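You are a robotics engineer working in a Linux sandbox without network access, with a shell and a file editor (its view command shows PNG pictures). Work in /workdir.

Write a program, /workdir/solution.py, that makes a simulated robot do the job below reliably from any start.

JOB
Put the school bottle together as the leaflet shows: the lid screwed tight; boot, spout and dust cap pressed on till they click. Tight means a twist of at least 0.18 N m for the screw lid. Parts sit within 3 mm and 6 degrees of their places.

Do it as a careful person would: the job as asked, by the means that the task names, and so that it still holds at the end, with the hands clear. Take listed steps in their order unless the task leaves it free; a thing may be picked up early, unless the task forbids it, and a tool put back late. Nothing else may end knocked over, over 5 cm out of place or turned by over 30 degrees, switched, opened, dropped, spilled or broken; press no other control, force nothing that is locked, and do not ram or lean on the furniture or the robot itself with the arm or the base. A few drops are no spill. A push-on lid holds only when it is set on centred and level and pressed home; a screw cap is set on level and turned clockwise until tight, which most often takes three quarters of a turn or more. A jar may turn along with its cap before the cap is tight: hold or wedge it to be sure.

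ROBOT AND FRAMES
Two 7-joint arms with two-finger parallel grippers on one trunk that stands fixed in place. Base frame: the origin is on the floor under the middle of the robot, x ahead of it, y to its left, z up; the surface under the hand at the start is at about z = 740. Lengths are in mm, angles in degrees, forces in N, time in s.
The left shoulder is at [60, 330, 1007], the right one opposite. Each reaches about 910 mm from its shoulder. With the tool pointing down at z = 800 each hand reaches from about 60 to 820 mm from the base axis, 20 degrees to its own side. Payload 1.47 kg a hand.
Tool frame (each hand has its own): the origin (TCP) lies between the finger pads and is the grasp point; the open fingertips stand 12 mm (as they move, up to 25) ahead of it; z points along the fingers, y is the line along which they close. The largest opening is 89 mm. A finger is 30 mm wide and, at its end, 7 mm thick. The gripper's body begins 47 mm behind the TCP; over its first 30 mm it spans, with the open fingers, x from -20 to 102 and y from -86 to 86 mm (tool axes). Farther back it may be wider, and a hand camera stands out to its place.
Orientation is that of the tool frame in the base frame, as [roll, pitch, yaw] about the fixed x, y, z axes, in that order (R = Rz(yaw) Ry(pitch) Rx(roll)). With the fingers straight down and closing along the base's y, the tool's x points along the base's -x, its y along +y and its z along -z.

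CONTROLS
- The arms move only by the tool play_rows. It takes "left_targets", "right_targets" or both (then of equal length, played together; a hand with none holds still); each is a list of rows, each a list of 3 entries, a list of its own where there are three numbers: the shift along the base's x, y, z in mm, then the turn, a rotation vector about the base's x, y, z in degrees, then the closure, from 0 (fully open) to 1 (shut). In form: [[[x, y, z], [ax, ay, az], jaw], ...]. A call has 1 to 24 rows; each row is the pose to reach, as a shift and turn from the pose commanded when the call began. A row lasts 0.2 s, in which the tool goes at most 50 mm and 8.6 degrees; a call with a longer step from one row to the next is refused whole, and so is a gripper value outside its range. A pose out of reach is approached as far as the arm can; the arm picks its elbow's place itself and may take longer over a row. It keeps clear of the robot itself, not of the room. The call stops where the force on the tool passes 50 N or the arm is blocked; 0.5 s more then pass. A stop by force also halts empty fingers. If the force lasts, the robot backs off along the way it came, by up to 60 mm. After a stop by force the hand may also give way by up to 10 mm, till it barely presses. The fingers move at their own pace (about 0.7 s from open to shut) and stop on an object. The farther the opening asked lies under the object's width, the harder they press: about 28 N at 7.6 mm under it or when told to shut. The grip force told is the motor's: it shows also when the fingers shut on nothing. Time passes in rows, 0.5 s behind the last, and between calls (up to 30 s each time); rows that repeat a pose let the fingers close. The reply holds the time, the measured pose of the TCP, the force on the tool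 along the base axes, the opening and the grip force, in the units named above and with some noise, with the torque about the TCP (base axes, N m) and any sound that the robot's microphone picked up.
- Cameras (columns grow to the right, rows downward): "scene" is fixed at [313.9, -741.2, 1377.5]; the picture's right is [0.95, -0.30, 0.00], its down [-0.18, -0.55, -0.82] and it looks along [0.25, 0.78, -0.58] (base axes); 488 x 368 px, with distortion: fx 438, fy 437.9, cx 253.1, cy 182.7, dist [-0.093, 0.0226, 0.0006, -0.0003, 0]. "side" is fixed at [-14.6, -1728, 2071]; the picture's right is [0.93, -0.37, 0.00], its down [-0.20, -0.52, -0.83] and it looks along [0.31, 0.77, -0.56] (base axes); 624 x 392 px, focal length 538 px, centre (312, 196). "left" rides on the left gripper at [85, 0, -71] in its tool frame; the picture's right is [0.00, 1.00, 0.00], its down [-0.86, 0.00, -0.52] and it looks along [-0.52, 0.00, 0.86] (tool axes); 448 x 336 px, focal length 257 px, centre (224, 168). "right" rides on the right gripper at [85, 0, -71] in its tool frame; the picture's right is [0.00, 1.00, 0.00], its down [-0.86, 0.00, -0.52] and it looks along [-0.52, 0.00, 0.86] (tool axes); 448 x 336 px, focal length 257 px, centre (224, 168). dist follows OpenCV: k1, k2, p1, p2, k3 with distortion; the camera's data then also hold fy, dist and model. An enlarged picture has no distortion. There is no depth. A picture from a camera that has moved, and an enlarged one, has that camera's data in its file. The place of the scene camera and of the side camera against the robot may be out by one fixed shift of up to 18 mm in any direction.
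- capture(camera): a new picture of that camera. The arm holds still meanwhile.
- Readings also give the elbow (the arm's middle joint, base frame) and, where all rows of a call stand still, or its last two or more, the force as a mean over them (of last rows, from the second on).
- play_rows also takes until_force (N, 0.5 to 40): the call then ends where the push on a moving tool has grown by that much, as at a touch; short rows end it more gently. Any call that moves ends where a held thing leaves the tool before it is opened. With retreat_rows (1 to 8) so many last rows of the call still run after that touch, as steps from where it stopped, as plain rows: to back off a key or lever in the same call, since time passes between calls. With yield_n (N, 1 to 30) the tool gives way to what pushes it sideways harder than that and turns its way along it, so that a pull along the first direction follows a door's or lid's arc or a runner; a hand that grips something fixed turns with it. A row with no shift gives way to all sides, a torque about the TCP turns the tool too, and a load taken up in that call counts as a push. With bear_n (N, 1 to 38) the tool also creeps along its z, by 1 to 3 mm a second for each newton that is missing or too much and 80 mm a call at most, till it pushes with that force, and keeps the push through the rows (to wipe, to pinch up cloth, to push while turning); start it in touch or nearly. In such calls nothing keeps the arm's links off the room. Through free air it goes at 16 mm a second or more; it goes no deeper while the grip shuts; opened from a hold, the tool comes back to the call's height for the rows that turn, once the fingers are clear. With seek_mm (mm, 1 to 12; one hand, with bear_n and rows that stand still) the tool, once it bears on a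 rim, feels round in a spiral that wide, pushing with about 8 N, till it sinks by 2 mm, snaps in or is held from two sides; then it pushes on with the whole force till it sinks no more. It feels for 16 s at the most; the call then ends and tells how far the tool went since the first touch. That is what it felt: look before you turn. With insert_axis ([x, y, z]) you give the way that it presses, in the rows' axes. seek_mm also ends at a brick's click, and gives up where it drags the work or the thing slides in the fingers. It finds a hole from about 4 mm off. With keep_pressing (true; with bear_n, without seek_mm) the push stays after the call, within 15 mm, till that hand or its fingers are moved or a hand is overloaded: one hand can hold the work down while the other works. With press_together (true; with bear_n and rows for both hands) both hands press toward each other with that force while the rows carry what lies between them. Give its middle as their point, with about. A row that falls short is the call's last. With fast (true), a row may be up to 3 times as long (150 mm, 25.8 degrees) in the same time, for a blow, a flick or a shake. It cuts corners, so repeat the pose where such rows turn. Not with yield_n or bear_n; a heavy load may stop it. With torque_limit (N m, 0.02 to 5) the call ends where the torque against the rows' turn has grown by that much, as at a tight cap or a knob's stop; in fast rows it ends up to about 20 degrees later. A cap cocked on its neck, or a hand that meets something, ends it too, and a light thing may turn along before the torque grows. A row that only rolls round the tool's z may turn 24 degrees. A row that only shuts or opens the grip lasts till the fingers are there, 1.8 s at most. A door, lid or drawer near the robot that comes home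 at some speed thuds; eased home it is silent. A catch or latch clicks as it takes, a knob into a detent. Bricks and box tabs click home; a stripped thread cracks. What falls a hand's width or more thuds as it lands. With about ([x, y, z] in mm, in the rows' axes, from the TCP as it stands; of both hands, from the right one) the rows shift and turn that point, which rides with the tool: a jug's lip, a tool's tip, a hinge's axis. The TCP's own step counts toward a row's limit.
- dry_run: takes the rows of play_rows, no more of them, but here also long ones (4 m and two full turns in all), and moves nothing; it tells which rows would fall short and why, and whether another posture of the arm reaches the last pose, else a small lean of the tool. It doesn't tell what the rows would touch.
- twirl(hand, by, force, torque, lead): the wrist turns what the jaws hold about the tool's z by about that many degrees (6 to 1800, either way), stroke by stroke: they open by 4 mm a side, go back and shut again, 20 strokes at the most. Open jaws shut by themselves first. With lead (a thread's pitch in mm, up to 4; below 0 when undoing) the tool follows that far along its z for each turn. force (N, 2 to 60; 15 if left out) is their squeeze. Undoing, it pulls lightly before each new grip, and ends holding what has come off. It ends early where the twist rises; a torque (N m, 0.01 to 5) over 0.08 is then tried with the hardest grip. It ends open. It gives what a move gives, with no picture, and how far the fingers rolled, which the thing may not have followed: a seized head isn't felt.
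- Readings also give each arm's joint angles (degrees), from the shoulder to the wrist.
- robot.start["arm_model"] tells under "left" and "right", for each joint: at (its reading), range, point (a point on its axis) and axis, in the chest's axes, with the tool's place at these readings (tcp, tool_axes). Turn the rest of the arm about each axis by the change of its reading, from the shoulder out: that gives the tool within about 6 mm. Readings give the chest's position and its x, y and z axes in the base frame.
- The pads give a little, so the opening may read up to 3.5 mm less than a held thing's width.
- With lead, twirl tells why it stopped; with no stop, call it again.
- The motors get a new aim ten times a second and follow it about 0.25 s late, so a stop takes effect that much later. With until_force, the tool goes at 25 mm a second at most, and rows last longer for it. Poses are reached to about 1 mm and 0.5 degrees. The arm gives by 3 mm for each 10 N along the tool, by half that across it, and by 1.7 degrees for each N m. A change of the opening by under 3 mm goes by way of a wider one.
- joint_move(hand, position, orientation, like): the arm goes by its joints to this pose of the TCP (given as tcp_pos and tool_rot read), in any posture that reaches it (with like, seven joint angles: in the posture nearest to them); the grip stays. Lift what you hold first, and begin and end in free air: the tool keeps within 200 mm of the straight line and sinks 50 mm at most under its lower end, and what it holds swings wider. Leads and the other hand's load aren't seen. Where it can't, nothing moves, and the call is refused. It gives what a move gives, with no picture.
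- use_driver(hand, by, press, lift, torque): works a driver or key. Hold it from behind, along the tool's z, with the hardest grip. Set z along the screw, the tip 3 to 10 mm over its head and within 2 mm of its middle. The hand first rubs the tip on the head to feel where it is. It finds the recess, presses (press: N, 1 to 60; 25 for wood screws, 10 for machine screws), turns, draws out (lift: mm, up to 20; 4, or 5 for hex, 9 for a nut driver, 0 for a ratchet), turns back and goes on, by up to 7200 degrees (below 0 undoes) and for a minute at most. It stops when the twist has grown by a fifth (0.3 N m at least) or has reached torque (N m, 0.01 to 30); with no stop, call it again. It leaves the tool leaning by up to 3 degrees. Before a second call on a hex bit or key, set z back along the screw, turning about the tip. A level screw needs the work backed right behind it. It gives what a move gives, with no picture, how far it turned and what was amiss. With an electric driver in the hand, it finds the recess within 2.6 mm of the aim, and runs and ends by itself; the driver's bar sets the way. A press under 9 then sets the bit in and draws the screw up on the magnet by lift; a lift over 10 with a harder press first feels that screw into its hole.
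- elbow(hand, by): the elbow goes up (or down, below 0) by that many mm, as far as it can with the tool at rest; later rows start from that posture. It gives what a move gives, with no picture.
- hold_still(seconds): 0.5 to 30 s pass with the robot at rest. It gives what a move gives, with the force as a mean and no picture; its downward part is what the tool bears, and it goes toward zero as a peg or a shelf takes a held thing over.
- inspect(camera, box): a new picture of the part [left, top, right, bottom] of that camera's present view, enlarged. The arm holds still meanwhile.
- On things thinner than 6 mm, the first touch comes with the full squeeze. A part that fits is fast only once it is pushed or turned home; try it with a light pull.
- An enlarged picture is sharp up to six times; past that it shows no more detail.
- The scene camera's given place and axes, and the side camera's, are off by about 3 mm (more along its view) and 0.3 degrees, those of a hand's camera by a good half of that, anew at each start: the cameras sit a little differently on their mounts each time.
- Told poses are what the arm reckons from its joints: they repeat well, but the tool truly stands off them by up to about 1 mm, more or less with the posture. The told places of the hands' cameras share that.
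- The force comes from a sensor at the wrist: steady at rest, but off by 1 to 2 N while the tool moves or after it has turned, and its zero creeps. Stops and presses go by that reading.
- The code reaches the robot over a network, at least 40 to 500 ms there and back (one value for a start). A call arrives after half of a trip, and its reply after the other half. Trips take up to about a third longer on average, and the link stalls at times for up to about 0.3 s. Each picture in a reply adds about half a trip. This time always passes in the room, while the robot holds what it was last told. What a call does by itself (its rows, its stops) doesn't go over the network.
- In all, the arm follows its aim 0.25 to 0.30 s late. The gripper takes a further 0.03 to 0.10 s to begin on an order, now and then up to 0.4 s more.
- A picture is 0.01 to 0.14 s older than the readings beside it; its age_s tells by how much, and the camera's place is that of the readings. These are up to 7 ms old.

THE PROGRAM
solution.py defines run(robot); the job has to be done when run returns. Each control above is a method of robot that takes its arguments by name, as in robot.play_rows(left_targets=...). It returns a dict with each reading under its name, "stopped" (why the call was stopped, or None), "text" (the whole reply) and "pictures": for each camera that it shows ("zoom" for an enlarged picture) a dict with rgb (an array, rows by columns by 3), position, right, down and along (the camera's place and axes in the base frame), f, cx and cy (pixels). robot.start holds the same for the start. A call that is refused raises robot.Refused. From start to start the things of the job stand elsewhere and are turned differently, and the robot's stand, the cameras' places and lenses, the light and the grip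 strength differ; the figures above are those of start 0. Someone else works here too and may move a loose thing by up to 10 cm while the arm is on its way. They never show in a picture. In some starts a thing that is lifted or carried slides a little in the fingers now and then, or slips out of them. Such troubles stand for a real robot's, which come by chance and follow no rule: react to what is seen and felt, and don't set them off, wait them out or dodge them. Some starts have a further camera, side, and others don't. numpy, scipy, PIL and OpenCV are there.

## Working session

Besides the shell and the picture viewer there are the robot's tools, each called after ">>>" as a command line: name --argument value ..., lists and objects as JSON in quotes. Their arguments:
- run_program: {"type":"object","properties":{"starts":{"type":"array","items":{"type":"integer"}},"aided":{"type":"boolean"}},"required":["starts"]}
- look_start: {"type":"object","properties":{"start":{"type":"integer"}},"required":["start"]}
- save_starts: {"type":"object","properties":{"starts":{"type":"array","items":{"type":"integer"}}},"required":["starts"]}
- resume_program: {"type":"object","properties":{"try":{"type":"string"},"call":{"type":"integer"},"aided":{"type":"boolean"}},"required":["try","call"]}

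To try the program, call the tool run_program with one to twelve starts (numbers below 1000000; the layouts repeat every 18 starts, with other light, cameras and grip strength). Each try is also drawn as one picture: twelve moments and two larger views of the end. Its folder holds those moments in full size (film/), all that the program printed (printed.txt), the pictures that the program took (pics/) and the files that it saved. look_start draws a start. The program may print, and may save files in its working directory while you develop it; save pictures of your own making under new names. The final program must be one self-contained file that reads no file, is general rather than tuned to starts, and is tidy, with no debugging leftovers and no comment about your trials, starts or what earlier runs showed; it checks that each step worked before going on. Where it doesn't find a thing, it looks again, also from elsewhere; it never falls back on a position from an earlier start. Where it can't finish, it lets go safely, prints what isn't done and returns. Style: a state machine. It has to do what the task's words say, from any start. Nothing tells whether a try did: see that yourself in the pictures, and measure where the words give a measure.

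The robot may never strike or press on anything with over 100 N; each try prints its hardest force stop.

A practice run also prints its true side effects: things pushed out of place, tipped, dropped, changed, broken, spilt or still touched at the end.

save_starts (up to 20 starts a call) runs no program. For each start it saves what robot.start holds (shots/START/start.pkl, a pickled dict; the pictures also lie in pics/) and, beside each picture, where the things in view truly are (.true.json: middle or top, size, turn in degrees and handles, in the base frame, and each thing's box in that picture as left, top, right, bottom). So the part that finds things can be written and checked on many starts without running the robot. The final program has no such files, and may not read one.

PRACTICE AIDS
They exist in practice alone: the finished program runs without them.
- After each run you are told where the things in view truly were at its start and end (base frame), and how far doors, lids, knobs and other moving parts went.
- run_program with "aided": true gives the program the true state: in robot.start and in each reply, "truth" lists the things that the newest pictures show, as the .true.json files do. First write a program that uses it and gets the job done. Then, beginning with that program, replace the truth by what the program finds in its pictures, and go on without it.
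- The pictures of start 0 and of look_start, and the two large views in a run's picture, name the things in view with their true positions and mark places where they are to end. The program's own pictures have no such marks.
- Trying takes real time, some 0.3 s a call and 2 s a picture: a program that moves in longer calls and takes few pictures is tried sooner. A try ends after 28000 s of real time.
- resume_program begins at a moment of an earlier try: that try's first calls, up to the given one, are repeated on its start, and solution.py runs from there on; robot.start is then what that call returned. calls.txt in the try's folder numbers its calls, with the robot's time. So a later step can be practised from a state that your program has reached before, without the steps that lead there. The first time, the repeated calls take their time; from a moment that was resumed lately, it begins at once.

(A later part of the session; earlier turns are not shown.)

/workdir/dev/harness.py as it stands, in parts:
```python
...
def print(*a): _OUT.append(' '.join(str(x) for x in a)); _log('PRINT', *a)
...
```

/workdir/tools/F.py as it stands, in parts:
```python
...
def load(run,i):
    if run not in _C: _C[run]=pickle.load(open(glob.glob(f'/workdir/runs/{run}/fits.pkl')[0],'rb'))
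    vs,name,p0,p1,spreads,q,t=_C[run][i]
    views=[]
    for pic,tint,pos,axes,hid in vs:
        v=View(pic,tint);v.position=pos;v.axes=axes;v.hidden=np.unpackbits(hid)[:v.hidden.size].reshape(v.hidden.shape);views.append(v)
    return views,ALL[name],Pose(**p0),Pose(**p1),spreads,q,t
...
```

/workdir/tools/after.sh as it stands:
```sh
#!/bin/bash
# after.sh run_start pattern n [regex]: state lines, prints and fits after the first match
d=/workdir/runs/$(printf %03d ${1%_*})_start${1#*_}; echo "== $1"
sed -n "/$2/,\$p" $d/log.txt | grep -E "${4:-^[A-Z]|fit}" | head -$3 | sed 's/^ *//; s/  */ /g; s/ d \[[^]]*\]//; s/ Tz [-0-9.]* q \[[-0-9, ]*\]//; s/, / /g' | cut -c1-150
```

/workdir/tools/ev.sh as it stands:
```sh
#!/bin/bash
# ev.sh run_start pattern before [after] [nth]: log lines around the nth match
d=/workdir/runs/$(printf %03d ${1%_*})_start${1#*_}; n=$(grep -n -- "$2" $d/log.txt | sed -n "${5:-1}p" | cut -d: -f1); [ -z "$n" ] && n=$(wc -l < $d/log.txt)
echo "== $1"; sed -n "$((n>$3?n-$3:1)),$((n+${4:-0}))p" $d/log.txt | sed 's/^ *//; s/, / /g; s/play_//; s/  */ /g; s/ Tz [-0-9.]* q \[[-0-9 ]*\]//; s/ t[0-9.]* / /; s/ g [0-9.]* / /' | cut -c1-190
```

>>> run_program --starts '[100,101,102,103,104,105,106,107,108,109,110,111]' --aided true

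```text
start 100: the program ran to its end; ended at 646 s after 435 calls; force stops 0; side effects: none; picture: runs/028_start100/film.png
truly, at the start (base frame, mm): bottle boot middle [551.0, 87.0, 753.0], turned 147.0 degrees; carry ring middle [423.0, -40.0, 762.0], turned -175.0 degrees; drinking straw middle [689.0, -118.0, 753.0], turned 41.0 degrees; sealing ring middle [512.0, -33.0, 760.0], turned 95.0 degrees; school bottle middle [693.0, 69.0, 813.0], turned 131.0 degrees; screw lid middle [707.0, 202.0, 761.0], turned -133.0 degrees; drinking spout middle [496.0, 163.0, 755.0], turned 81.0 degrees; dust cap middle [408.0, 93.0, 764.0], turned 32.0 degrees; drying stand middle [507.0, -33.0, 770.0], turned -85.0 degrees
truly, at the end (base frame, mm): bottle boot middle [553.0, 84.0, 753.0], turned 154.0 degrees; carry ring middle [540.0, 82.0, 871.0], turned -170.0 degrees; drinking straw middle [554.0, 84.0, 837.0], turned 162.0 degrees; sealing ring middle [554.0, 84.0, 896.0], turned 149.0 degrees; school bottle middle [553.0, 84.0, 818.0], turned 136.0 degrees; screw lid middle [553.0, 84.0, 897.0], turned -179.0 degrees; drinking spout middle [553.0, 84.0, 924.0], turned -109.0 degrees; dust cap middle [553.0, 84.0, 926.0], turned 12.0 degrees; heat knob middle [538.0, -610.0, 749.0], turned -40.0 degrees
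SET_ON: stopped in row 11 (right hand): the held thing left the tool; The lid bears 0.31 N m.; The bottle is put together.

start 101: the program ran to its end; ended at 593 s after 449 calls; force stops 0; side effects: none; picture: runs/028_start101/film.png
truly, at the start (base frame, mm): bottle boot middle [522.0, 64.0, 753.0], turned 153.0 degrees; carry ring middle [507.0, -174.0, 762.0], turned 172.0 degrees; drinking straw middle [394.0, -126.0, 753.0], turned 16.0 degrees; sealing ring middle [595.0, -186.0, 760.0], turned 82.0 degrees; school bottle middle [643.0, -45.0, 813.0], turned 102.0 degrees; screw lid middle [431.0, 48.0, 761.0], turned -16.0 degrees; drinking spout middle [470.0, 191.0, 755.0], turned -177.0 degrees; dust cap middle [615.0, 156.0, 764.0], turned 10.0 degrees; drying stand middle [590.0, -185.0, 770.0], turned -98.0 degrees
truly, at the end (base frame, mm): bottle boot middle [510.0, -51.0, 753.0], turned 110.0 degrees; carry ring middle [496.0, -52.0, 871.0], turned -177.0 degrees; drinking straw middle [510.0, -50.0, 837.0], turned 153.0 degrees; sealing ring middle [509.0, -50.0, 896.0], turned -159.0 degrees; school bottle middle [510.0, -51.0, 818.0], turned 80.0 degrees; screw lid middle [510.0, -51.0, 897.0], turned -1.0 degrees; drinking spout middle [510.0, -51.0, 924.0], turned 144.0 degrees; dust cap middle [510.0, -51.0, 926.0], turned -119.0 degrees
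CARRY: stopped in row 2 (left hand): the held thing left the tool; The lid bears 0.60 N m.; The bottle is put together.

start 102: the program ran to its end; ended at 605 s after 406 calls; force stops 0; side effects: none; picture: runs/028_start102/film.png
truly, at the start (base frame, mm): bottle boot middle [550.0, 201.0, 753.0], turned 167.0 degrees; carry ring middle [426.0, -136.0, 762.0], turned -158.0 degrees; drinking straw middle [724.0, 42.0, 753.0], turned 0.0 degrees; sealing ring middle [509.0, -102.0, 760.0], turned 112.0 degrees; school bottle middle [557.0, 30.0, 813.0], turned -100.0 degrees; screw lid middle [422.0, 178.0, 761.0], turned -180.0 degrees; drinking spout middle [461.0, 94.0, 755.0], turned 29.0 degrees; dust cap middle [684.0, 184.0, 764.0], turned 104.0 degrees; drying stand middle [504.0, -104.0, 770.0], turned -68.0 degrees
truly, at the end (base frame, mm): bottle boot middle [420.0, -10.0, 753.0], turned 47.0 degrees; carry ring middle [406.0, -9.0, 871.0], turned 180.0 degrees; drinking straw middle [419.0, -10.0, 837.0], turned 42.0 degrees; sealing ring middle [419.0, -10.0, 896.0], turned -139.0 degrees; school bottle middle [420.0, -10.0, 818.0], turned -103.0 degrees; screw lid middle [420.0, -10.0, 897.0], turned -43.0 degrees; drinking spout middle [420.0, -10.0, 924.0], turned -91.0 degrees; dust cap middle [420.0, -10.0, 926.0], turned -56.0 degrees; heat knob middle [538.0, -660.0, 749.0], turned -40.0 degrees
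The lid bears 0.29 N m.; The bottle is put together.

start 103: the program ran to its end; ended at 584 s after 417 calls; force stops 0; side effects: none; picture: runs/028_start103/film.png
truly, at the start (base frame, mm): bottle boot middle [623.0, -68.0, 753.0], turned 98.0 degrees; carry ring middle [476.0, -222.0, 762.0], turned -166.0 degrees; drinking straw middle [385.0, -111.0, 753.0], turned -51.0 degrees; sealing ring middle [563.0, -200.0, 760.0], turned 104.0 degrees; school bottle middle [582.0, 47.0, 813.0], turned 84.0 degrees; screw lid middle [441.0, 39.0, 761.0], turned -161.0 degrees; drinking spout middle [362.0, 138.0, 755.0], turned 121.0 degrees; dust cap middle [337.0, 28.0, 764.0], turned 110.0 degrees; drying stand middle [558.0, -202.0, 770.0], turned -76.0 degrees; plait tassel middle [673.0, 322.0, 754.0], turned -90.0 degrees; bottle leaflet middle [847.0, -31.0, 873.0], turned -86.0 degrees; moon ornament middle [666.0, 400.0, 750.0], turned -90.0 degrees; jewellery tray middle [713.0, 355.0, 745.0], turned -90.0 degrees
truly, at the end (base frame, mm): bottle boot middle [516.0, -70.0, 753.0], turned -154.0 degrees; carry ring middle [530.0, -73.0, 871.0], turned -10.0 degrees; drinking straw middle [516.0, -70.0, 837.0], turned -72.0 degrees; sealing ring middle [517.0, -70.0, 896.0], turned -100.0 degrees; school bottle middle [516.0, -70.0, 818.0], turned -9.0 degrees; screw lid middle [516.0, -70.0, 897.0], turned -103.0 degrees; drinking spout middle [516.0, -70.0, 924.0], turned 100.0 degrees; dust cap middle [516.0, -70.0, 926.0], turned 51.0 degrees
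The lid bears 0.27 N m.; The bottle is put together.

start 104: the program ran to its end; ended at 663 s after 467 calls; force stops 0; side effects: none; picture: runs/028_start104/film.png
truly, at the start (base frame, mm): bottle boot middle [426.0, 133.0, 753.0], turned 48.0 degrees; carry ring middle [561.0, -117.0, 762.0], turned 144.0 degrees; drinking straw middle [673.0, -242.0, 753.0], turned 83.0 degrees; sealing ring middle [633.0, -169.0, 760.0], turned 54.0 degrees; school bottle middle [497.0, 37.0, 813.0], turned -103.0 degrees; screw lid middle [409.0, -119.0, 761.0], turned -119.0 degrees; drinking spout middle [700.0, 38.0, 755.0], turned -90.0 degrees; dust cap middle [634.0, 138.0, 764.0], turned -25.0 degrees; drying stand middle [629.0, -166.0, 770.0], turned -126.0 degrees; plait tassel middle [723.0, 322.0, 754.0], turned -90.0 degrees; moon ornament middle [716.0, 400.0, 750.0], turned -90.0 degrees
truly, at the end (base frame, mm): bottle boot middle [426.0, 131.0, 753.0], turned 46.0 degrees; carry ring middle [439.0, 132.0, 871.0], turned 6.0 degrees; drinking straw middle [426.0, 130.0, 837.0], turned -159.0 degrees; school bottle middle [426.0, 131.0, 818.0], turned 55.0 degrees; screw lid middle [426.0, 131.0, 897.0], turned 79.0 degrees; drinking spout middle [426.0, 131.0, 924.0], turned 160.0 degrees; dust cap middle [426.0, 131.0, 926.0], turned -175.0 degrees
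CHECK: the carry ring is loose, -1.9 mm above its place, tilted by 7; The lid bears 0.47 N m.; GRASP: the dust cap is not between the fingers; The bottle is put together.

start 105: the program ran to its end; ended at 580 s after 462 calls; force stops 1, the hardest at 50 N; side effects: none; picture: runs/028_start105/film.png
truly, at the start (base frame, mm): bottle boot middle [415.0, -25.0, 753.0], turned -71.0 degrees; carry ring middle [449.0, -178.0, 762.0], turned -180.0 degrees; drinking straw middle [496.0, -280.0, 753.0], turned -34.0 degrees; sealing ring middle [538.0, -178.0, 760.0], turned 90.0 degrees; school bottle middle [586.0, -45.0, 813.0], turned 72.0 degrees; screw lid middle [425.0, 90.0, 761.0], turned -118.0 degrees; drinking spout middle [488.0, -44.0, 755.0], turned -81.0 degrees; dust cap middle [604.0, 40.0, 764.0], turned 72.0 degrees; drying stand middle [533.0, -178.0, 770.0], turned -90.0 degrees
truly, at the end (base frame, mm): bottle boot middle [389.0, -79.0, 753.0], turned -122.0 degrees; carry ring middle [375.0, -79.0, 871.0], turned -180.0 degrees; drinking straw middle [389.0, -79.0, 837.0], turned -178.0 degrees; sealing ring middle [597.0, -147.0, 762.0], turned 80.0 degrees; school bottle middle [389.0, -79.0, 818.0], turned 32.0 degrees; screw lid middle [425.0, 90.0, 761.0], turned -118.0 degrees; drinking spout middle [488.0, -44.0, 755.0], turned -81.0 degrees; dust cap middle [604.0, 40.0, 764.0], turned 72.0 degrees
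GRASP: the fingers stopped at 0 mm, which is not the sealing ring's width x3; GRASP: stopped in row 1 (right hand): the held thing left the tool x2; GRASP: stopped in row 1 (right hand): the force on the tool passed its limit at 50 N (the ; GRASP: the fingers stopped at 14 mm, which is not the sealing ring's width; PLAN: no hand finds room or reach for the sealing ring; MAKE_ROOM: there is no better place for the bottle; Not done: sealing ring, lid, spout, dust cap.

start 106: the program ran to its end; ended at 690 s after 415 calls; force stops 0; side effects: none; picture: runs/028_start106/film.png
truly, at the start (base frame, mm): bottle boot middle [446.0, 261.0, 753.0], turned -93.0 degrees; carry ring middle [424.0, -67.0, 762.0], turned 177.0 degrees; drinking straw middle [550.0, 156.0, 753.0], turned 30.0 degrees; sealing ring middle [513.0, -72.0, 760.0], turned 87.0 degrees; school bottle middle [688.0, 250.0, 813.0], turned 60.0 degrees; screw lid middle [420.0, 80.0, 761.0], turned -91.0 degrees; drinking spout middle [547.0, 9.0, 755.0], turned 119.0 degrees; dust cap middle [677.0, 113.0, 764.0], turned 126.0 degrees; drying stand middle [508.0, -72.0, 770.0], turned -93.0 degrees; plait tassel middle [673.0, 472.0, 754.0], turned -90.0 degrees; moon ornament middle [666.0, 550.0, 750.0], turned -90.0 degrees; jewellery tray middle [713.0, 505.0, 745.0], turned -90.0 degrees; large head jewel middle [753.0, 465.0, 750.0], turned -90.0 degrees; medium medallion middle [758.0, 550.0, 750.0], turned -90.0 degrees; bottle leaflet middle [846.0, 57.0, 873.0], turned -90.0 degrees
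truly, at the end (base frame, mm): bottle boot middle [383.0, 185.0, 753.0], turned 146.0 degrees; carry ring middle [370.0, 181.0, 871.0], turned -164.0 degrees; drinking straw middle [383.0, 185.0, 837.0], turned 34.0 degrees; sealing ring middle [384.0, 186.0, 896.0], turned -146.0 degrees; school bottle middle [383.0, 185.0, 818.0], turned 169.0 degrees; screw lid middle [383.0, 185.0, 897.0], turned -152.0 degrees; drinking spout middle [382.0, 185.0, 924.0], turned -50.0 degrees; dust cap middle [382.0, 185.0, 926.0], turned 27.0 degrees; heat knob middle [488.0, -610.0, 749.0], turned -40.0 degrees; clear cover middle [638.0, -535.0, 793.0], turned -90.0 degrees
The lid bears 0.40 N m.; The bottle is put together.

start 107: the program ran to its end; ended at 672 s after 452 calls; force stops 0; side effects: none; picture: runs/028_start107/film.png
truly, at the start (base frame, mm): bottle boot middle [617.0, -61.0, 753.0], turned 3.0 degrees; carry ring middle [489.0, -160.0, 762.0], turned -180.0 degrees; drinking straw middle [485.0, -268.0, 753.0], turned 117.0 degrees; sealing ring middle [578.0, -160.0, 760.0], turned 90.0 degrees; school bottle middle [683.0, 84.0, 813.0], turned -14.0 degrees; screw lid middle [446.0, 32.0, 761.0], turned -40.0 degrees; drinking spout middle [391.0, 173.0, 755.0], turned -26.0 degrees; dust cap middle [539.0, 97.0, 764.0], turned 74.0 degrees; drying stand middle [573.0, -160.0, 770.0], turned -90.0 degrees; plait tassel middle [723.0, 372.0, 754.0], turned -90.0 degrees
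truly, at the end (base frame, mm): bottle boot middle [472.0, -19.0, 753.0], turned -140.0 degrees; carry ring middle [459.0, -16.0, 871.0], turned 166.0 degrees; drinking straw middle [472.0, -19.0, 837.0], turned 44.0 degrees; sealing ring middle [473.0, -19.0, 896.0], turned 85.0 degrees; school bottle middle [472.0, -19.0, 818.0], turned 113.0 degrees; screw lid middle [472.0, -19.0, 897.0], turned -78.0 degrees; drinking spout middle [472.0, -19.0, 924.0], turned -106.0 degrees; dust cap middle [472.0, -19.0, 926.0], turned 23.0 degrees
CALIBRATE: the views of the lid do not agree; The lid bears 0.33 N m.; The bottle is put together.

start 108: the program ran to its end; ended at 513 s after 417 calls; force stops 0; side effects: none; picture: runs/028_start108/film.png
truly, at the start (base frame, mm): bottle boot middle [509.0, -117.0, 753.0], turned 25.0 degrees; carry ring middle [499.0, -258.0, 762.0], turned -168.0 degrees; drinking straw middle [706.0, -287.0, 753.0], turned 151.0 degrees; sealing ring middle [586.0, -240.0, 760.0], turned 102.0 degrees; school bottle middle [470.0, 7.0, 813.0], turned 119.0 degrees; screw lid middle [651.0, -23.0, 761.0], turned 154.0 degrees; drinking spout middle [733.0, 138.0, 755.0], turned 54.0 degrees; dust cap middle [593.0, 103.0, 764.0], turned -29.0 degrees; drying stand middle [582.0, -241.0, 770.0], turned -78.0 degrees
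truly, at the end (base frame, mm): bottle boot middle [507.0, -114.0, 753.0], turned 34.0 degrees; carry ring middle [520.0, -111.0, 871.0], turned 11.0 degrees; drinking straw middle [507.0, -114.0, 837.0], turned -174.0 degrees; sealing ring middle [506.0, -114.0, 896.0], turned -118.0 degrees; school bottle middle [507.0, -114.0, 818.0], turned 99.0 degrees; screw lid middle [507.0, -114.0, 897.0], turned 25.0 degrees; drinking spout middle [507.0, -114.0, 924.0], turned -36.0 degrees; dust cap middle [507.0, -114.0, 926.0], turned -87.0 degrees
The lid bears 0.37 N m.; CARRY: stopped in row 13 (left hand): the held thing left the tool; The bottle is put together.

start 109: the program ran to its end; ended at 576 s after 407 calls; force stops 0; side effects: none; picture: runs/028_start109/film.png
truly, at the start (base frame, mm): bottle boot middle [642.0, 37.0, 753.0], turned 27.0 degrees; carry ring middle [538.0, -63.0, 762.0], turned 164.0 degrees; drinking straw middle [414.0, -16.0, 753.0], turned 170.0 degrees; sealing ring middle [624.0, -87.0, 760.0], turned 74.0 degrees; school bottle middle [607.0, 143.0, 813.0], turned 6.0 degrees; screw lid middle [499.0, 142.0, 761.0], turned -14.0 degrees; drinking spout middle [385.0, 245.0, 755.0], turned 141.0 degrees; dust cap middle [545.0, 258.0, 764.0], turned -87.0 degrees; drying stand middle [619.0, -86.0, 770.0], turned -106.0 degrees
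truly, at the end (base frame, mm): bottle boot middle [452.0, -128.0, 753.0], turned -144.0 degrees; carry ring middle [465.0, -128.0, 871.0], turned 3.0 degrees; drinking straw middle [451.0, -129.0, 837.0], turned 24.0 degrees; sealing ring middle [451.0, -128.0, 896.0], turned 13.0 degrees; school bottle middle [452.0, -128.0, 818.0], turned -76.0 degrees; screw lid middle [452.0, -128.0, 897.0], turned 124.0 degrees; drinking spout middle [452.0, -128.0, 924.0], turned 34.0 degrees; dust cap middle [452.0, -128.0, 926.0], turned -146.0 degrees; heat knob middle [538.0, -660.0, 749.0], turned -40.0 degrees
The lid bears 0.30 N m.; The bottle is put together.

start 110: the program ran to its end; ended at 532 s after 388 calls; force stops 0; side effects: none; picture: runs/028_start110/film.png
truly, at the start (base frame, mm): bottle boot middle [490.0, 66.0, 753.0], turned -67.0 degrees; carry ring middle [400.0, -262.0, 762.0], turned 169.0 degrees; drinking straw middle [706.0, 0.0, 753.0], turned 22.0 degrees; sealing ring middle [487.0, -280.0, 760.0], turned 79.0 degrees; school bottle middle [444.0, -108.0, 813.0], turned 134.0 degrees; screw lid middle [600.0, 28.0, 761.0], turned 132.0 degrees; drinking spout middle [743.0, 108.0, 755.0], turned 179.0 degrees; dust cap middle [612.0, -113.0, 764.0], turned -155.0 degrees; drying stand middle [483.0, -279.0, 770.0], turned -101.0 degrees; bottle leaflet middle [890.0, -90.0, 873.0], turned -94.0 degrees; plait tassel middle [723.0, 272.0, 754.0], turned -90.0 degrees; moon ornament middle [716.0, 350.0, 750.0], turned -90.0 degrees
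truly, at the end (base frame, mm): bottle boot middle [493.0, 69.0, 753.0], turned -77.0 degrees; carry ring middle [480.0, 70.0, 871.0], turned 173.0 degrees; drinking straw middle [493.0, 69.0, 837.0], turned -150.0 degrees; sealing ring middle [493.0, 69.0, 896.0], turned 178.0 degrees; school bottle middle [493.0, 69.0, 818.0], turned -101.0 degrees; screw lid middle [493.0, 69.0, 897.0], turned 64.0 degrees; drinking spout middle [493.0, 69.0, 924.0], turned 79.0 degrees; dust cap middle [493.0, 69.0, 926.0], turned 25.0 degrees; drying stand middle [483.0, -279.0, 770.0], turned -101.0 degrees
The lid bears 0.40 N m.; The bottle is put together.

start 111: the program ran to its end; ended at 620 s after 543 calls; force stops 0; side effects: sb boot on the floor; sb bottle on the floor; sb ring on the floor; picture: runs/028_start111/film.png
truly, at the start (base frame, mm): bottle boot middle [488.0, 103.0, 753.0], turned -91.0 degrees; carry ring middle [489.0, -260.0, 762.0], turned -180.0 degrees; drinking straw middle [481.0, -351.0, 753.0], turned -81.0 degrees; sealing ring middle [578.0, -260.0, 760.0], turned 90.0 degrees; school bottle middle [606.0, -63.0, 813.0], turned 45.0 degrees; screw lid middle [585.0, 34.0, 761.0], turned 174.0 degrees; drinking spout middle [470.0, -110.0, 755.0], turned 7.0 degrees; dust cap middle [555.0, -148.0, 764.0], turned 178.0 degrees; drying stand middle [573.0, -260.0, 770.0], turned -90.0 degrees; plait tassel middle [723.0, 272.0, 754.0], turned -90.0 degrees; moon ornament middle [716.0, 350.0, 750.0], turned -90.0 degrees; jewellery tray middle [763.0, 305.0, 745.0], turned -90.0 degrees; large head jewel middle [803.0, 265.0, 750.0], turned -90.0 degrees; medium medallion middle [808.0, 350.0, 750.0], turned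 -90.0 degrees
truly, at the end (base frame, mm): bottle boot middle [532.0, 1064.0, 32.0], turned -138.0 degrees; carry ring middle [735.0, 329.0, 4.0], turned 5.0 degrees; drinking straw middle [429.0, -10.0, 753.0], turned -99.0 degrees; sealing ring middle [578.0, -260.0, 760.0], turned 90.0 degrees; school bottle middle [575.0, 1015.0, 29.0], turned -127.0 degrees; screw lid middle [593.0, 37.0, 761.0], turned 175.0 degrees; drinking spout middle [470.0, -110.0, 755.0], turned 7.0 degrees; dust cap middle [555.0, -148.0, 764.0], turned 178.0 degrees
FIND_STACK: the parts that are put together are not seen standing x11; GRASP: the straw is not seen where it was; Not done: straw, sealing ring, lid, spout, dust cap.
```

```bash
cd /workdir; tools/ev.sh 28_105 "PRINT GRASP" 22 12; tools/ev.sh 28_111 "PRINT FIND_STACK" 62 0 | cut -c1-170
```

```text
== 28_105
#212 r 1 [388.4 -96.5 914.8] [-176.7 83.4 -86.4] w 11.8 F [0.0 -0.3 -0.2]
#213 r 1 [388.2 -95.6 913.7] [179.1 83.3 -91.1] w 11.8 F [0.3 -0.1 -0.1]
#214 r 1 [388.6 -96.1 913.3] [178.8 83.3 -91.3] w 11.8 F [-0.3 -1.2 3.2]
#215 r 1 [388.8 -97.2 913.4] [178.8 83.3 -91.4] w 11.8 F [-0.4 0.0 0.3]
#216 r 1 [388.8 -97.2 913.3] [178.7 83.3 -91.4] w 28.5 F [0.0 0.0 -0.1]
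#217 r 5 [388.5 -166.2 921.8] [179.2 83.3 -91.1] w 28.5 F [-0.1 0.2 -0.1]
CHECK straw right #217 t265.6
#218 r 17 [387.8 -80.4 967.2] [-179.7 0.0 10.1] w 28.5 F [-0.2 -1.9 0.2]
#220 r 2 [322.0 -105.0 967.3] [-179.6 -0.3 20.0] w 28.5 F [-0.2 -1.7 0.2]
fit75 #221 straw's flange q0.98 n239 at [387.9 -79.6 901.9] tilt 1.1 d [ 0.1 -0. 0.9 0.7 0.9 -0. ] err [-2.1 0.1 0.5] true tilt 0
PLAN sealing ring right #221 t271.0
APPROACH sealing ring right #221 t271.0
#222 r 1 [321.9 -103.9 967.0] [-179.7 -0.1 20.0] w 54.4 F [0.1 -1.9 -0.1]
#223 r 6 [539.0 -177.2 953.9] [179.8 0.0 9.8] w 54.4 F [-0.1 -2.0 0.3]
#224 r 3 [538.3 -176.5 851.5] [179.7 -0.1 9.8] w 54.4 F [0.3 -1.9 0.5]
fit76 #225 sealing ring q1.00 n108 at [ 536.4 -178.3 759.5] tilt 0.0 d [-1.9 -1.5 -0.1 0. -0. -0. ] err [-1.6 -0.3 -0.5] true tilt 0
GRASP sealing ring right #225 t275.7
#226 r 1 [536.4 -178.6 844.4] [179.7 -0.1 9.8] w 54.4 F [-0.1 -1.9 0.1]
#227 r 12 [536.5 -178.9 786.0] [179.7 -0.1 9.8] w 54.4 F [-0.3 -0.1 0.1]
fit77 #228 sealing ring q1.00 n110 at [ 537. -179. 759.4] tilt 0.0 d [ 0.6 -0.7 -0.1 0. -0. -0. ] err [-1. -1. -0.6] true tilt 0
#229 r 1 [536.8 -178.7 782.0] [179.7 -0.2 9.8] w 54.4 F [0.0 -0.2 0.3]
#230 r 1 [538.3 -179.1 785.6] [179.8 -0.1 10.0] w 0.0 F [-2.2 -0.5 8.4]
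PRINT GRASP: the fingers stopped at 0 mm which is not the sealing ring's width
RECOVER sealing ring right #230 t282.2
#231 r 1 [538.3 -179.1 785.6] [179.8 -0.1 10.0] w 0.0 F [-2.1 -0.2 8.3]
#232 r 1 [538.6 -179.3 785.5] [179.8 0.0 10.0] w 54.8 F [0.1 -0.3 0.3]
#233 r 5 [536.6 -178.9 851.6] [179.8 0.0 10.0] w 54.8 F [-0.1 -0.2 0.3]
FIND_STACK sealing ring right #233 t286.9
#234 r 3 [536.6 -178.9 952.9] [179.9 0.1 10.0] w 54.8 F [-0.2 0.1 -0.2]
#235 r 6 [439.3 -21.3 1071.4] [-179.8 0.0 29.9] w 54.8 F [0.1 0.2 0.1]
fit78 #237 straw's flange q0.92 n115 at [386.3 -78.6 901.1] tilt 0.0 d [ 0.6 0.2 0. -0. 0. 0. ] err [-2.7 0.4 -0.4] true tilt 0
SURVEY sealing ring right #237 t290.2
#238 r 12 [299.6 -470.6 1080.4] [-179.7 0.1 -40.1] w 54.8 F [-0.2 0.7 0.0]
#239 l 1 [299.6 469.4 1079.9] [179.9 -0.1 -50.3] w 88.8 F [-0.6 1.0 -0.4]
#240 l 18 [520.8 231.0 1100.1] [179.9 0.3 90.0] w 88.8 F [0.4 1.4 0.0]
== 28_111
#107 r 12 [502.4 -260.3 784.2] [-179.9 0.3 19.8] w 71.6 F [0.0 0.0 0.1]
fit65 #108 carry ring q0.88 n144 at [ 502.7 -260.6 761.4] tilt 0.0 d [ 0.2 0.2 -0. 0. 0. -0. ] err [-0.3 -0.6 -0.6] true tilt 0
#109 r 1 [502.8 -259.8 779.3] [-179.9 0.2 19.7] w 71.6 F [0.1 -0.2 0.0]
#110 r 1 [502.6 -259.8 779.2] [-179.9 0.3 19.7] w 71.6 F [0.0 -0.1 0.0]
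#111 r 1 [502.7 -261.7 779.1] [-179.8 -0.4 20.2] w 71.6 F [0.0 0.1 0.0]
#112 r 1 [502.4 -260.2 780.4] [179.8 -0.1 20.3] w 71.6 F [0.0 0.1 0.0]
#113 r 1 [503.5 -260.4 779.4] [-179.9 0.2 19.7] w 71.6 F [0.0 0.0 0.0]
#114 r 1 [503.4 -260.4 779.3] [-179.8 0.2 19.8] w 53.2 F [-0.1 -0.1 0.0]
#115 r 5 [502.9 -260.7 805.7] [-179.8 0.2 19.7] w 53.2 F [0.0 -0.1 0.0]
CARRY carry ring right #115 t147.2
#116 r 20 [441.6 84.4 934.4] [-179.9 0.2 19.7] w 53.2 F [0.0 -0.3 -0.2]
fit66 #117 bottle's mouth q1.00 n87 at [487.9 101.3 890.1] tilt 0.0 d [-0.1 0.2 -0.2 0. -0. 0. ] err [-0.1 -0.7 -0.4] true tilt 0
SET_ON carry ring right #117 t152.1
#118 r 4 [488.3 101.6 934.2] [-179.9 0.2 19.8] w 53.2 F [0.1 0.0 -0.2]
fit67 #119 carry ring q0.85 n143 at [487. 100.6 916.1] tilt 1.0 d [-0.8 0.6 0.2 -0.2 -1. -0. ] err [ 0. -0.4 -0.9] true tilt 0
#120 r 5 [488.6 101.7 918.1] [-179.9 0.3 19.7] w 53.2 F [-0.2 0.0 0.2]
#121 r 1 [488.5 102.0 916.1] [-179.9 0.3 19.7] w 53.2 F [0.0 0.0 0.0]
#122 r 1 [488.9 101.9 914.9] [-179.9 0.3 20.2] w 53.2 F [-0.1 0.0 -0.1]
#123 r 1 [488.5 101.8 912.4] [-179.9 0.3 20.2] w 53.2 F [-0.2 0.0 -0.1]
#124 r 1 [488.8 101.8 910.1] [-179.9 0.3 20.2] w 53.2 F [-0.2 0.2 0.1]
#125 r 1 [488.8 101.4 908.8] [179.8 -0.1 19.7] w 53.2 F [-0.3 0.3 -0.1]
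#126 r 1 [488.7 101.7 906.2] [180.0 0.1 20.0] w 53.2 F [-0.5 -0.1 0.1]
#127 r 1 [488.6 101.6 905.0] [179.9 0.1 20.0] w 53.2 F [-0.2 0.0 0.0]
#128 r 1 [488.1 100.7 902.5] [179.9 0.1 20.0] w 53.2 F [0.1 0.1 -0.3]
#129 r 1 [489.0 101.9 901.3] [179.9 0.0 20.0] w 53.2 F [-0.2 -0.1 0.0]
#130 r 1 [488.4 101.8 899.6] [-179.7 0.4 20.0] w 53.2 F [0.0 0.0 0.0]
#131 r 1 [488.5 101.6 898.5] [-179.7 0.4 20.0] w 53.2 F [-0.1 -0.2 -0.1]
#132 r 1 [488.6 101.7 896.1] [179.9 0.1 20.0] w 53.2 F [0.0 -0.1 0.0]
#133 r 1 [488.6 101.6 895.1] [179.9 0.1 20.0] w 53.2 F [0.1 0.1 0.1]
#134 r 1 [488.5 101.6 893.6] [179.9 0.1 20.0] w 53.2 F [0.0 0.1 0.1]
#135 r 1 [488.5 101.5 891.8] [179.9 0.1 20.0] w 53.2 F [-0.1 0.0 0.0]
#136 r 1 [488.7 101.5 890.5] [-179.7 0.5 20.0] w 53.2 F [-0.2 0.1 0.1]
#137 r 1 [488.8 101.6 889.5] [179.9 0.1 20.1] w 53.2 F [-0.2 0.2 -0.2]
#138 r 1 [488.9 101.7 888.2] [-180.0 0.1 20.0] w 53.2 F [-0.4 -0.1 1.9]
#139 r 1 [488.8 101.6 888.2] [-180.0 0.1 20.0] w 53.2 F [-0.1 0.0 1.0]
#140 r 1 [488.8 101.6 888.1] [179.9 0.1 20.0] w 71.2 F [0.0 0.0 -0.1]
#141 r 5 [489.1 102.0 958.5] [-180.0 0.1 20.1] w 71.2 F [-0.2 -0.1 -0.1]
CHECK carry ring right #141 t173.4
#142 r 2 [488.1 101.4 945.6] [-179.8 0.1 9.6] w 71.2 F [-0.3 0.0 0.2]
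#144 r 2 [418.9 88.9 945.3] [-179.9 -0.1 9.6] w 71.2 F [0.0 -0.2 -0.2]
fit68 #145 carry ring q0.78 n234 at [488.1 100.8 870.2] tilt 0.3 d [ 0.2 -0.6 -0.6 0.3 0.2 -0. ] err [ 0.1 -0.5 -0.8] true tilt 0
PLAN straw right #145 t175.8
APPROACH straw right #145 t175.8
#146 r 1 [419.2 89.6 945.4] [-179.9 0.1 9.6] w 29.2 F [0.0 0.2 0.1]
#147 r 12 [424.0 -382.9 941.3] [-169.9 7.1 15.3] w 29.2 F [0.1 -0.1 0.0]
#148 r 3 [423.7 -382.1 846.7] [-170.0 7.2 15.3] w 29.2 F [-0.3 -0.1 0.2]
fit69 #149 straw q0.96 n203 at [ 480. -350.8 753.1] tilt 82.8 d [-1. 0.6 -0.3 0. 0. 0.3] err [-1. 0.2 0.1] true tilt 83
GRASP straw right #149 t181.6
#150 r 1 [418.3 -381.1 837.3] [-170.0 7.1 15.3] w 29.2 F [-0.4 0.0 -0.1]
#151 r 12 [409.4 -373.2 780.8] [-170.0 7.2 15.3] w 29.2 F [0.2 0.1 0.1]
fit70 #152 straw q0.97 n176 at [ 480.4 -350.9 753.4] tilt 82.7 d [ 0.4 -0.1 0.3 -0. 0.2 0. ] err [-0.6 0.1 0.4] true tilt 83
#153 r 1 [412.1 -372.9 778.5] [-170.0 7.1 15.3] w 29.2 F [0.1 0.1 0.1]
#154 r 1 [412.0 -372.9 778.4] [-170.0 7.1 15.3] w 11.6 F [0.1 0.4 0.1]
#155 r 5 [411.6 -372.8 804.5] [-170.0 7.1 15.3] w 11.6 F [0.0 0.1 -0.1]
CARRY straw right #155 t189.3
#156 r 21 [438.6 17.7 948.1] [-178.9 -0.2 64.4] w 11.6 F [1.0 -0.3 -1.2]
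#157 r 3 [472.8 58.4 965.3] [-179.9 0.0 70.3] w 11.6 F [1.4 -0.3 -2.1] !! heard: thud thud thud
fit71 #158 bottle's mouth q0.00 n67 at [488.1 100.8 890.3] tilt 0.0 d [0. 0. 0. 0. 0. 0.] err [-407.9 -735.2 666.8] true tilt 73
FIND_STACK straw right #158 t195.8
#159 r 4 [504.3 151.2 1052.6] [175.8 -9.0 70.4] w 11.6 F [1.8 -0.3 -2.4] !! heard: thud thud
#161 r 2 [447.9 128.5 1050.7] [-179.9 0.0 70.1] w 11.6 F [1.3 -0.3 -1.4]
#163 r 4 [507.7 86.9 1051.5] [179.9 -0.2 100.3] w 11.6 F [2.1 -0.8 -2.8]
PRINT FIND_STACK: the parts that are put together are not seen standing
```

View /workdir/runs/028_start111/film.png

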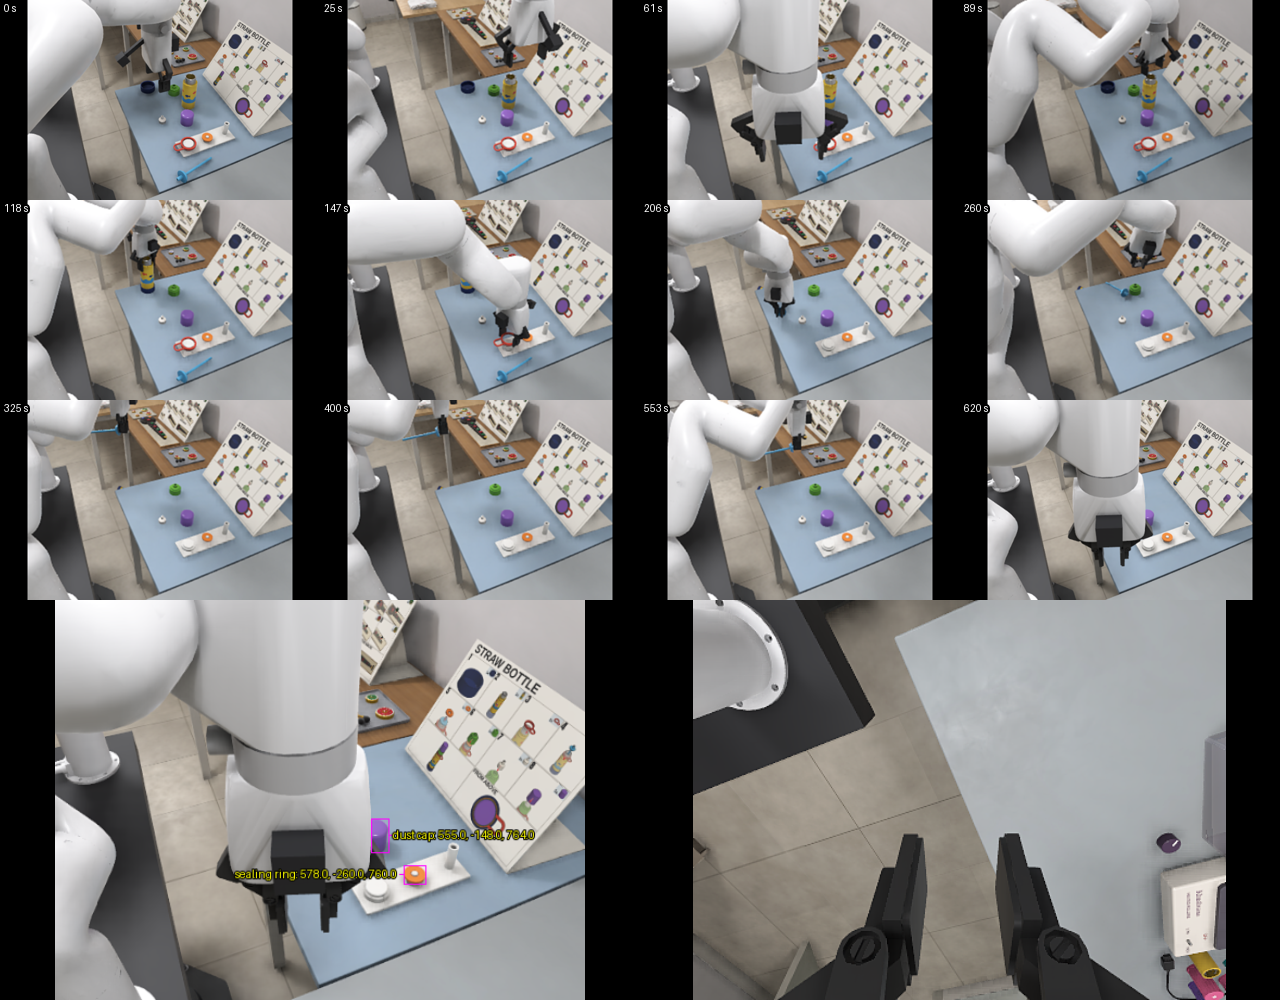

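```bash
cd /workdir; tools/after.sh 28_111 "PRINT FIND_STACK" 40 . | cut -c1-140; ls runs/028_start111/pics | sed -n '55,75p' | tr '\n' ' '; ls runs/028_start111; cat tools/F.py
```

```text
== 28_111
PRINT FIND_STACK: the parts that are put together are not seen standing
PUT_DOWN straw right #164 t200.1
#165 t205.3 r play_20 [394.4 -72.3 798.4] [-179.8 6.8 60.4] w 11.6 g 27.6 F [0.8 -0.4 -1.1]
#166 t206.1 r play_1 [394.2 -72.4 796.3] [-179.8 6.6 59.9] w 11.6 g 27.7 F [0.9 -0.2 -0.5]
#167 t206.9 r play_1 [394.3 -72.6 794.9] [-179.8 6.5 59.9] w 11.6 g 27.8 F [1.0 -0.5 0.1]
#168 t207.7 r play_1 [393.7 -71.9 792.9] [179.5 6.7 60.1] w 11.6 g 27.6 F [1.6 -0.5 -0.1]
#169 t208.6 r play_1 [393.7 -71.9 791.1] [-180.0 6.7 60.2] w 11.6 g 28.3 F [1.0 -1.4 0.3]
#170 t209.4 r play_1 [394.6 -72.3 788.5] [180.0 6.9 60.3] w 11.6 g 27.8 F [0.8 -0.3 -0.6]
#171 t210.2 r play_1 [393.6 -72.8 786.7] [180.0 6.7 59.8] w 11.6 g 27.6 F [0.6 -0.5 0.0]
#172 t211.0 r play_1 [394.3 -72.3 784.5] [-180.0 7.0 59.8] w 11.6 g 27.3 F [0.8 -0.8 -0.3]
#173 t211.8 r play_1 [394.2 -72.1 783.2] [-180.0 6.9 59.8] w 11.6 g 27.8 F [0.7 -0.6 0.3]
#174 t212.6 r play_1 [394.4 -72.1 783.0] [179.9 6.8 60.3] w 11.6 g 28.0 F [0.4 -1.4 3.4]
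#175 t213.5 r play_1 [394.2 -71.9 782.9] [179.8 6.6 59.8] w 11.6 g 28.1 F [0.8 -1.0 4.8]
#176 t214.3 r play_1 [394.8 -71.7 783.0] [-179.8 6.8 59.9] w 11.6 g 28.1 F [-1.1 -2.2 10.5]
#177 t215.1 r play_1 [394.8 -71.5 783.3] [-179.8 7.0 59.9] w 11.6 g 28.0 F [1.4 -0.4 -0.8]
#178 t216.1 r play_1 [394.9 -71.5 783.2] [-179.8 6.9 60.2] w 28.8 g 0.0 F [1.0 -0.2 -1.2]
#179 t217.7 r play_5 [399.4 -64.8 852.4] [-179.8 6.9 60.2] w 28.8 g 0.0 F [1.1 -0.4 -1.4]
PLAN straw right #179 t217.7
APPROACH straw right #179 t217.7
#180 t218.6 r play_1 [399.4 -64.7 852.4] [-179.8 6.9 60.2] w 28.8 g 0.0 F [1.1 -0.2 -1.2]
#181 t219.8 r play_3 [398.9 -65.4 937.1] [-179.8 6.9 60.2] w 28.8 g 0.0 F [1.1 -0.3 -1.3]
#182 t220.7 r play_1 [398.4 -64.8 937.7] [-179.8 6.9 60.2] w 28.8 g 0.1 F [1.1 -0.3 -1.1]
#183 t221.8 r play_3 [398.3 -64.6 847.8] [-179.7 7.0 60.2] w 28.8 g 0.2 F [1.4 -0.1 -0.8]
fit72 #184 straw q0.97 n198 at [430. -10.6 752.7] tilt 83.2 err [-1. -1.6 -0.3] true tilt 83
GRASP straw right #184 t221.8
#185 t222.8 r play_1 [396.4 -69.4 837.7] [-179.8 6.9 60.2] w 28.8 g 0.0 F [1.2 -0.4 -1.0]
#186 t225.8 r play_12 [393.2 -75.5 779.9] [-179.7 7.0 60.2] w 28.8 g 0.0 F [0.1 0.2 -0.1]
fit73 #187 straw q0.00 n172 at [430. -10.6 752.7] tilt 83.2 err [-90. -91.6 -0.3] true tilt 83
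PRINT GRASP: the straw is not seen where it was
RECOVER straw right #187 t225.8
#188 t226.8 r play_1 [393.2 -75.3 780.3] [-179.8 6.9 60.2] w 28.8 g 0.1 F [0.0 0.0 -0.2]
#189 t227.6 r play_1 [393.1 -75.3 780.2] [-179.8 6.9 60.2] w 28.8 g 0.0 F [0.0 0.1 -0.3]
#190 t229.2 r play_5 [397.3 -68.2 849.1] [-179.9 6.7 60.1] w 28.8 g 0.2 F [0.1 0.2 -0.3]
FIND_STACK straw right #190 t229.2
#191 t230.5 r play_3 [397.2 -68.1 939.1] [-179.9 6.7 60.2] w 28.8 g 0.0 F [-0.2 -0.3 -0.4]
#192 t232.6 r play_7 [508.6 150.0 1053.1] [177.5 -9.6 60.0] w 28.8 g 0.0 F [0.0 0.5 0.1]
#194 t233.8 r play_2 [453.3 127.0 1051.7] [-179.9 -0.4 59.8] w 28.8 g 0.0 F [0.5 0.0 -0.1]
#196 t235.8 r play_6 [507.8 87.0 1051.0] [180.0 -0.2 99.9] w 28.8 g 0.1 F [1.3 -0.6 -2.0]
PRINT FIND_STACK: the parts that are put together are not seen standing
SURVEY straw right #197 t235.8
061_zoom.json 061_zoom.png 062_zoom.json 062_zoom.png 063_zoom.json 063_zoom.png 069_right.json 069_right.png 070_zoom.json 070_zoom.png 071_zoom.json 071_zoom.png 072_zoom.json 072_zoom.png 076_zoom.json 076_zoom.png 079_zoom.json 079_zoom.png 090_zoom.json 090_zoom.png 092_zoom.json calls.txt
film
film.png
fits.pkl
log.txt
pics
printed.txt
solution.py
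from S import *
ALL={s.name:s for s in (BOOT,BOTTLE,RING,STRAW,SEAL,LID,SPOUT,CAP,MOUTH,FLANGE,BODY)}
_C={}
def load(run,i):
    if run not in _C: _C[run]=pickle.load(open(glob.glob(f'/workdir/runs/{run}/fits.pkl')[0],'rb'))
    vs,name,p0,p1,spreads,q,t=_C[run][i]
    views=[]
    for pic,tint,pos,axes,hid in vs:
        v=View(pic,tint);v.position=pos;v.axes=axes;v.hidden=np.unpackbits(hid)[:v.hidden.size].reshape(v.hidden.shape);views.append(v)
    return views,ALL[name],Pose(**p0),Pose(**p1),spreads,q,t
if __name__=='__main__':
    ims=[];like='-l' in sys.argv
    for a in sys.argv[1:]:
        if a[0]=='-':continue
        run,idx=a.split(':');n,s=run.split('_');run=f'{int(n):03d}_start{s}'
        for i in idx.split(','):
            views,sh,p0,p1,sp,q,t=load(run,int(i))
            for v in views:
                im=overlay(v,sh,p1,text=f'{a.split(":")[0]}:{i} {sh.name} q{q:.2f}')
                for p in v.project(outline(v,sh,p0)[0])[::3]: cv2.circle(im,tuple(int(x) for x in p),1,(255,255,255),-1)
                ims.append(im)
                if like: ims.append(overlay(v,sh,None,like=True))
    sheet(ims,cols=min(len(ims),3 if len(ims) in (3,5,6,9) and not like else 4),scale=1 if len(ims)<4 else .75)
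```

```bash
cd /workdir; ls runs/028_start111/pics/*.png | sed 's/.*\///' | tr '\n' ' ' | cut -c1-1200; echo; sed -n '152,161p' runs/028_start111/calls.txt | cut -c1-200; cd tools; python3 - <<'E'
from F import *
v,sh,p0,p1,sp,q,t=load('028_start111',70); print(t); print(p1)
v,sh,p0,p1,sp,q,t=load('028_start111',71); print(t)
E
```

```text
000_left.png 000_right.png 000_scene.png 000_side.png 008_left.png 009_zoom.png 010_zoom.png 011_zoom.png 012_zoom.png 013_zoom.png 019_right.png 020_zoom.png 021_zoom.png 022_zoom.png 026_zoom.png 028_zoom.png 032_zoom.png 036_zoom.png 038_zoom.png 042_zoom.png 045_zoom.png 047_zoom.png 051_zoom.png 053_zoom.png 058_left.png 059_zoom.png 060_zoom.png 061_zoom.png 062_zoom.png 063_zoom.png 069_right.png 070_zoom.png 071_zoom.png 072_zoom.png 076_zoom.png 079_zoom.png 090_zoom.png 092_zoom.png 118_zoom.png 121_zoom.png 125_zoom.png 129_zoom.png 139_zoom.png 141_zoom.png 168_zoom.png 170_zoom.png 174_zoom.png 178_zoom.png 185_zoom.png 187_right.png 189_right.png 191_right.png 213_zoom.png 216_zoom.png 223_right.png 225_right.png 227_right.png 232_left.png 233_zoom.png 234_zoom.png 235_zoom.png 236_zoom.png 240_right.png 241_zoom.png 248_zoom.png 251_zoom.png 257_zoom.png 260_right.png 262_right.png 264_right.png 285_zoom.png 291_zoom.png 294_zoom.png 300_zoom.png 302_right.png 305_right.png 307_right.png 329_zoom.png 332_zoom.png 337_zoom.png 340_right.png 342_right.png 344_right.png 366_zoom.png 369_zoom.png 374_zoom.png 376_right.png 379_right.png 381_right.png 402_zoom.png 405_zoo

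152 185.6 s inspect
153 186.6 s play_rows
154 187.8 s play_rows
155 189.3 s play_rows
156 194.6 s play_rows
157 195.8 s play_rows
158 195.8 s inspect
159 197.3 s play_rows
160 197.4 s capture
161 198.5 s play_rows
{'name': 'drinking straw', 'centre': [481.0, -351.0, 753.0], 'size': [41.0, 41.0, 151.0], 'yaw': -81.0, 'tilt': 83, 'foot_top_z': [716.0, 791.0]}
Pose(foot=array([ 552.21, -331.24,  743.8 ]), axis=array([-0.96, -0.26,  0.13]), loop=None)
{'name': 'school bottle', 'centre': [896.0, 836.0, 151.0], 'size': [56.0, 56.0, 146.0], 'yaw': -52.0, 'tilt': 73, 'foot_top_z': [101.0, 201.0]}
```

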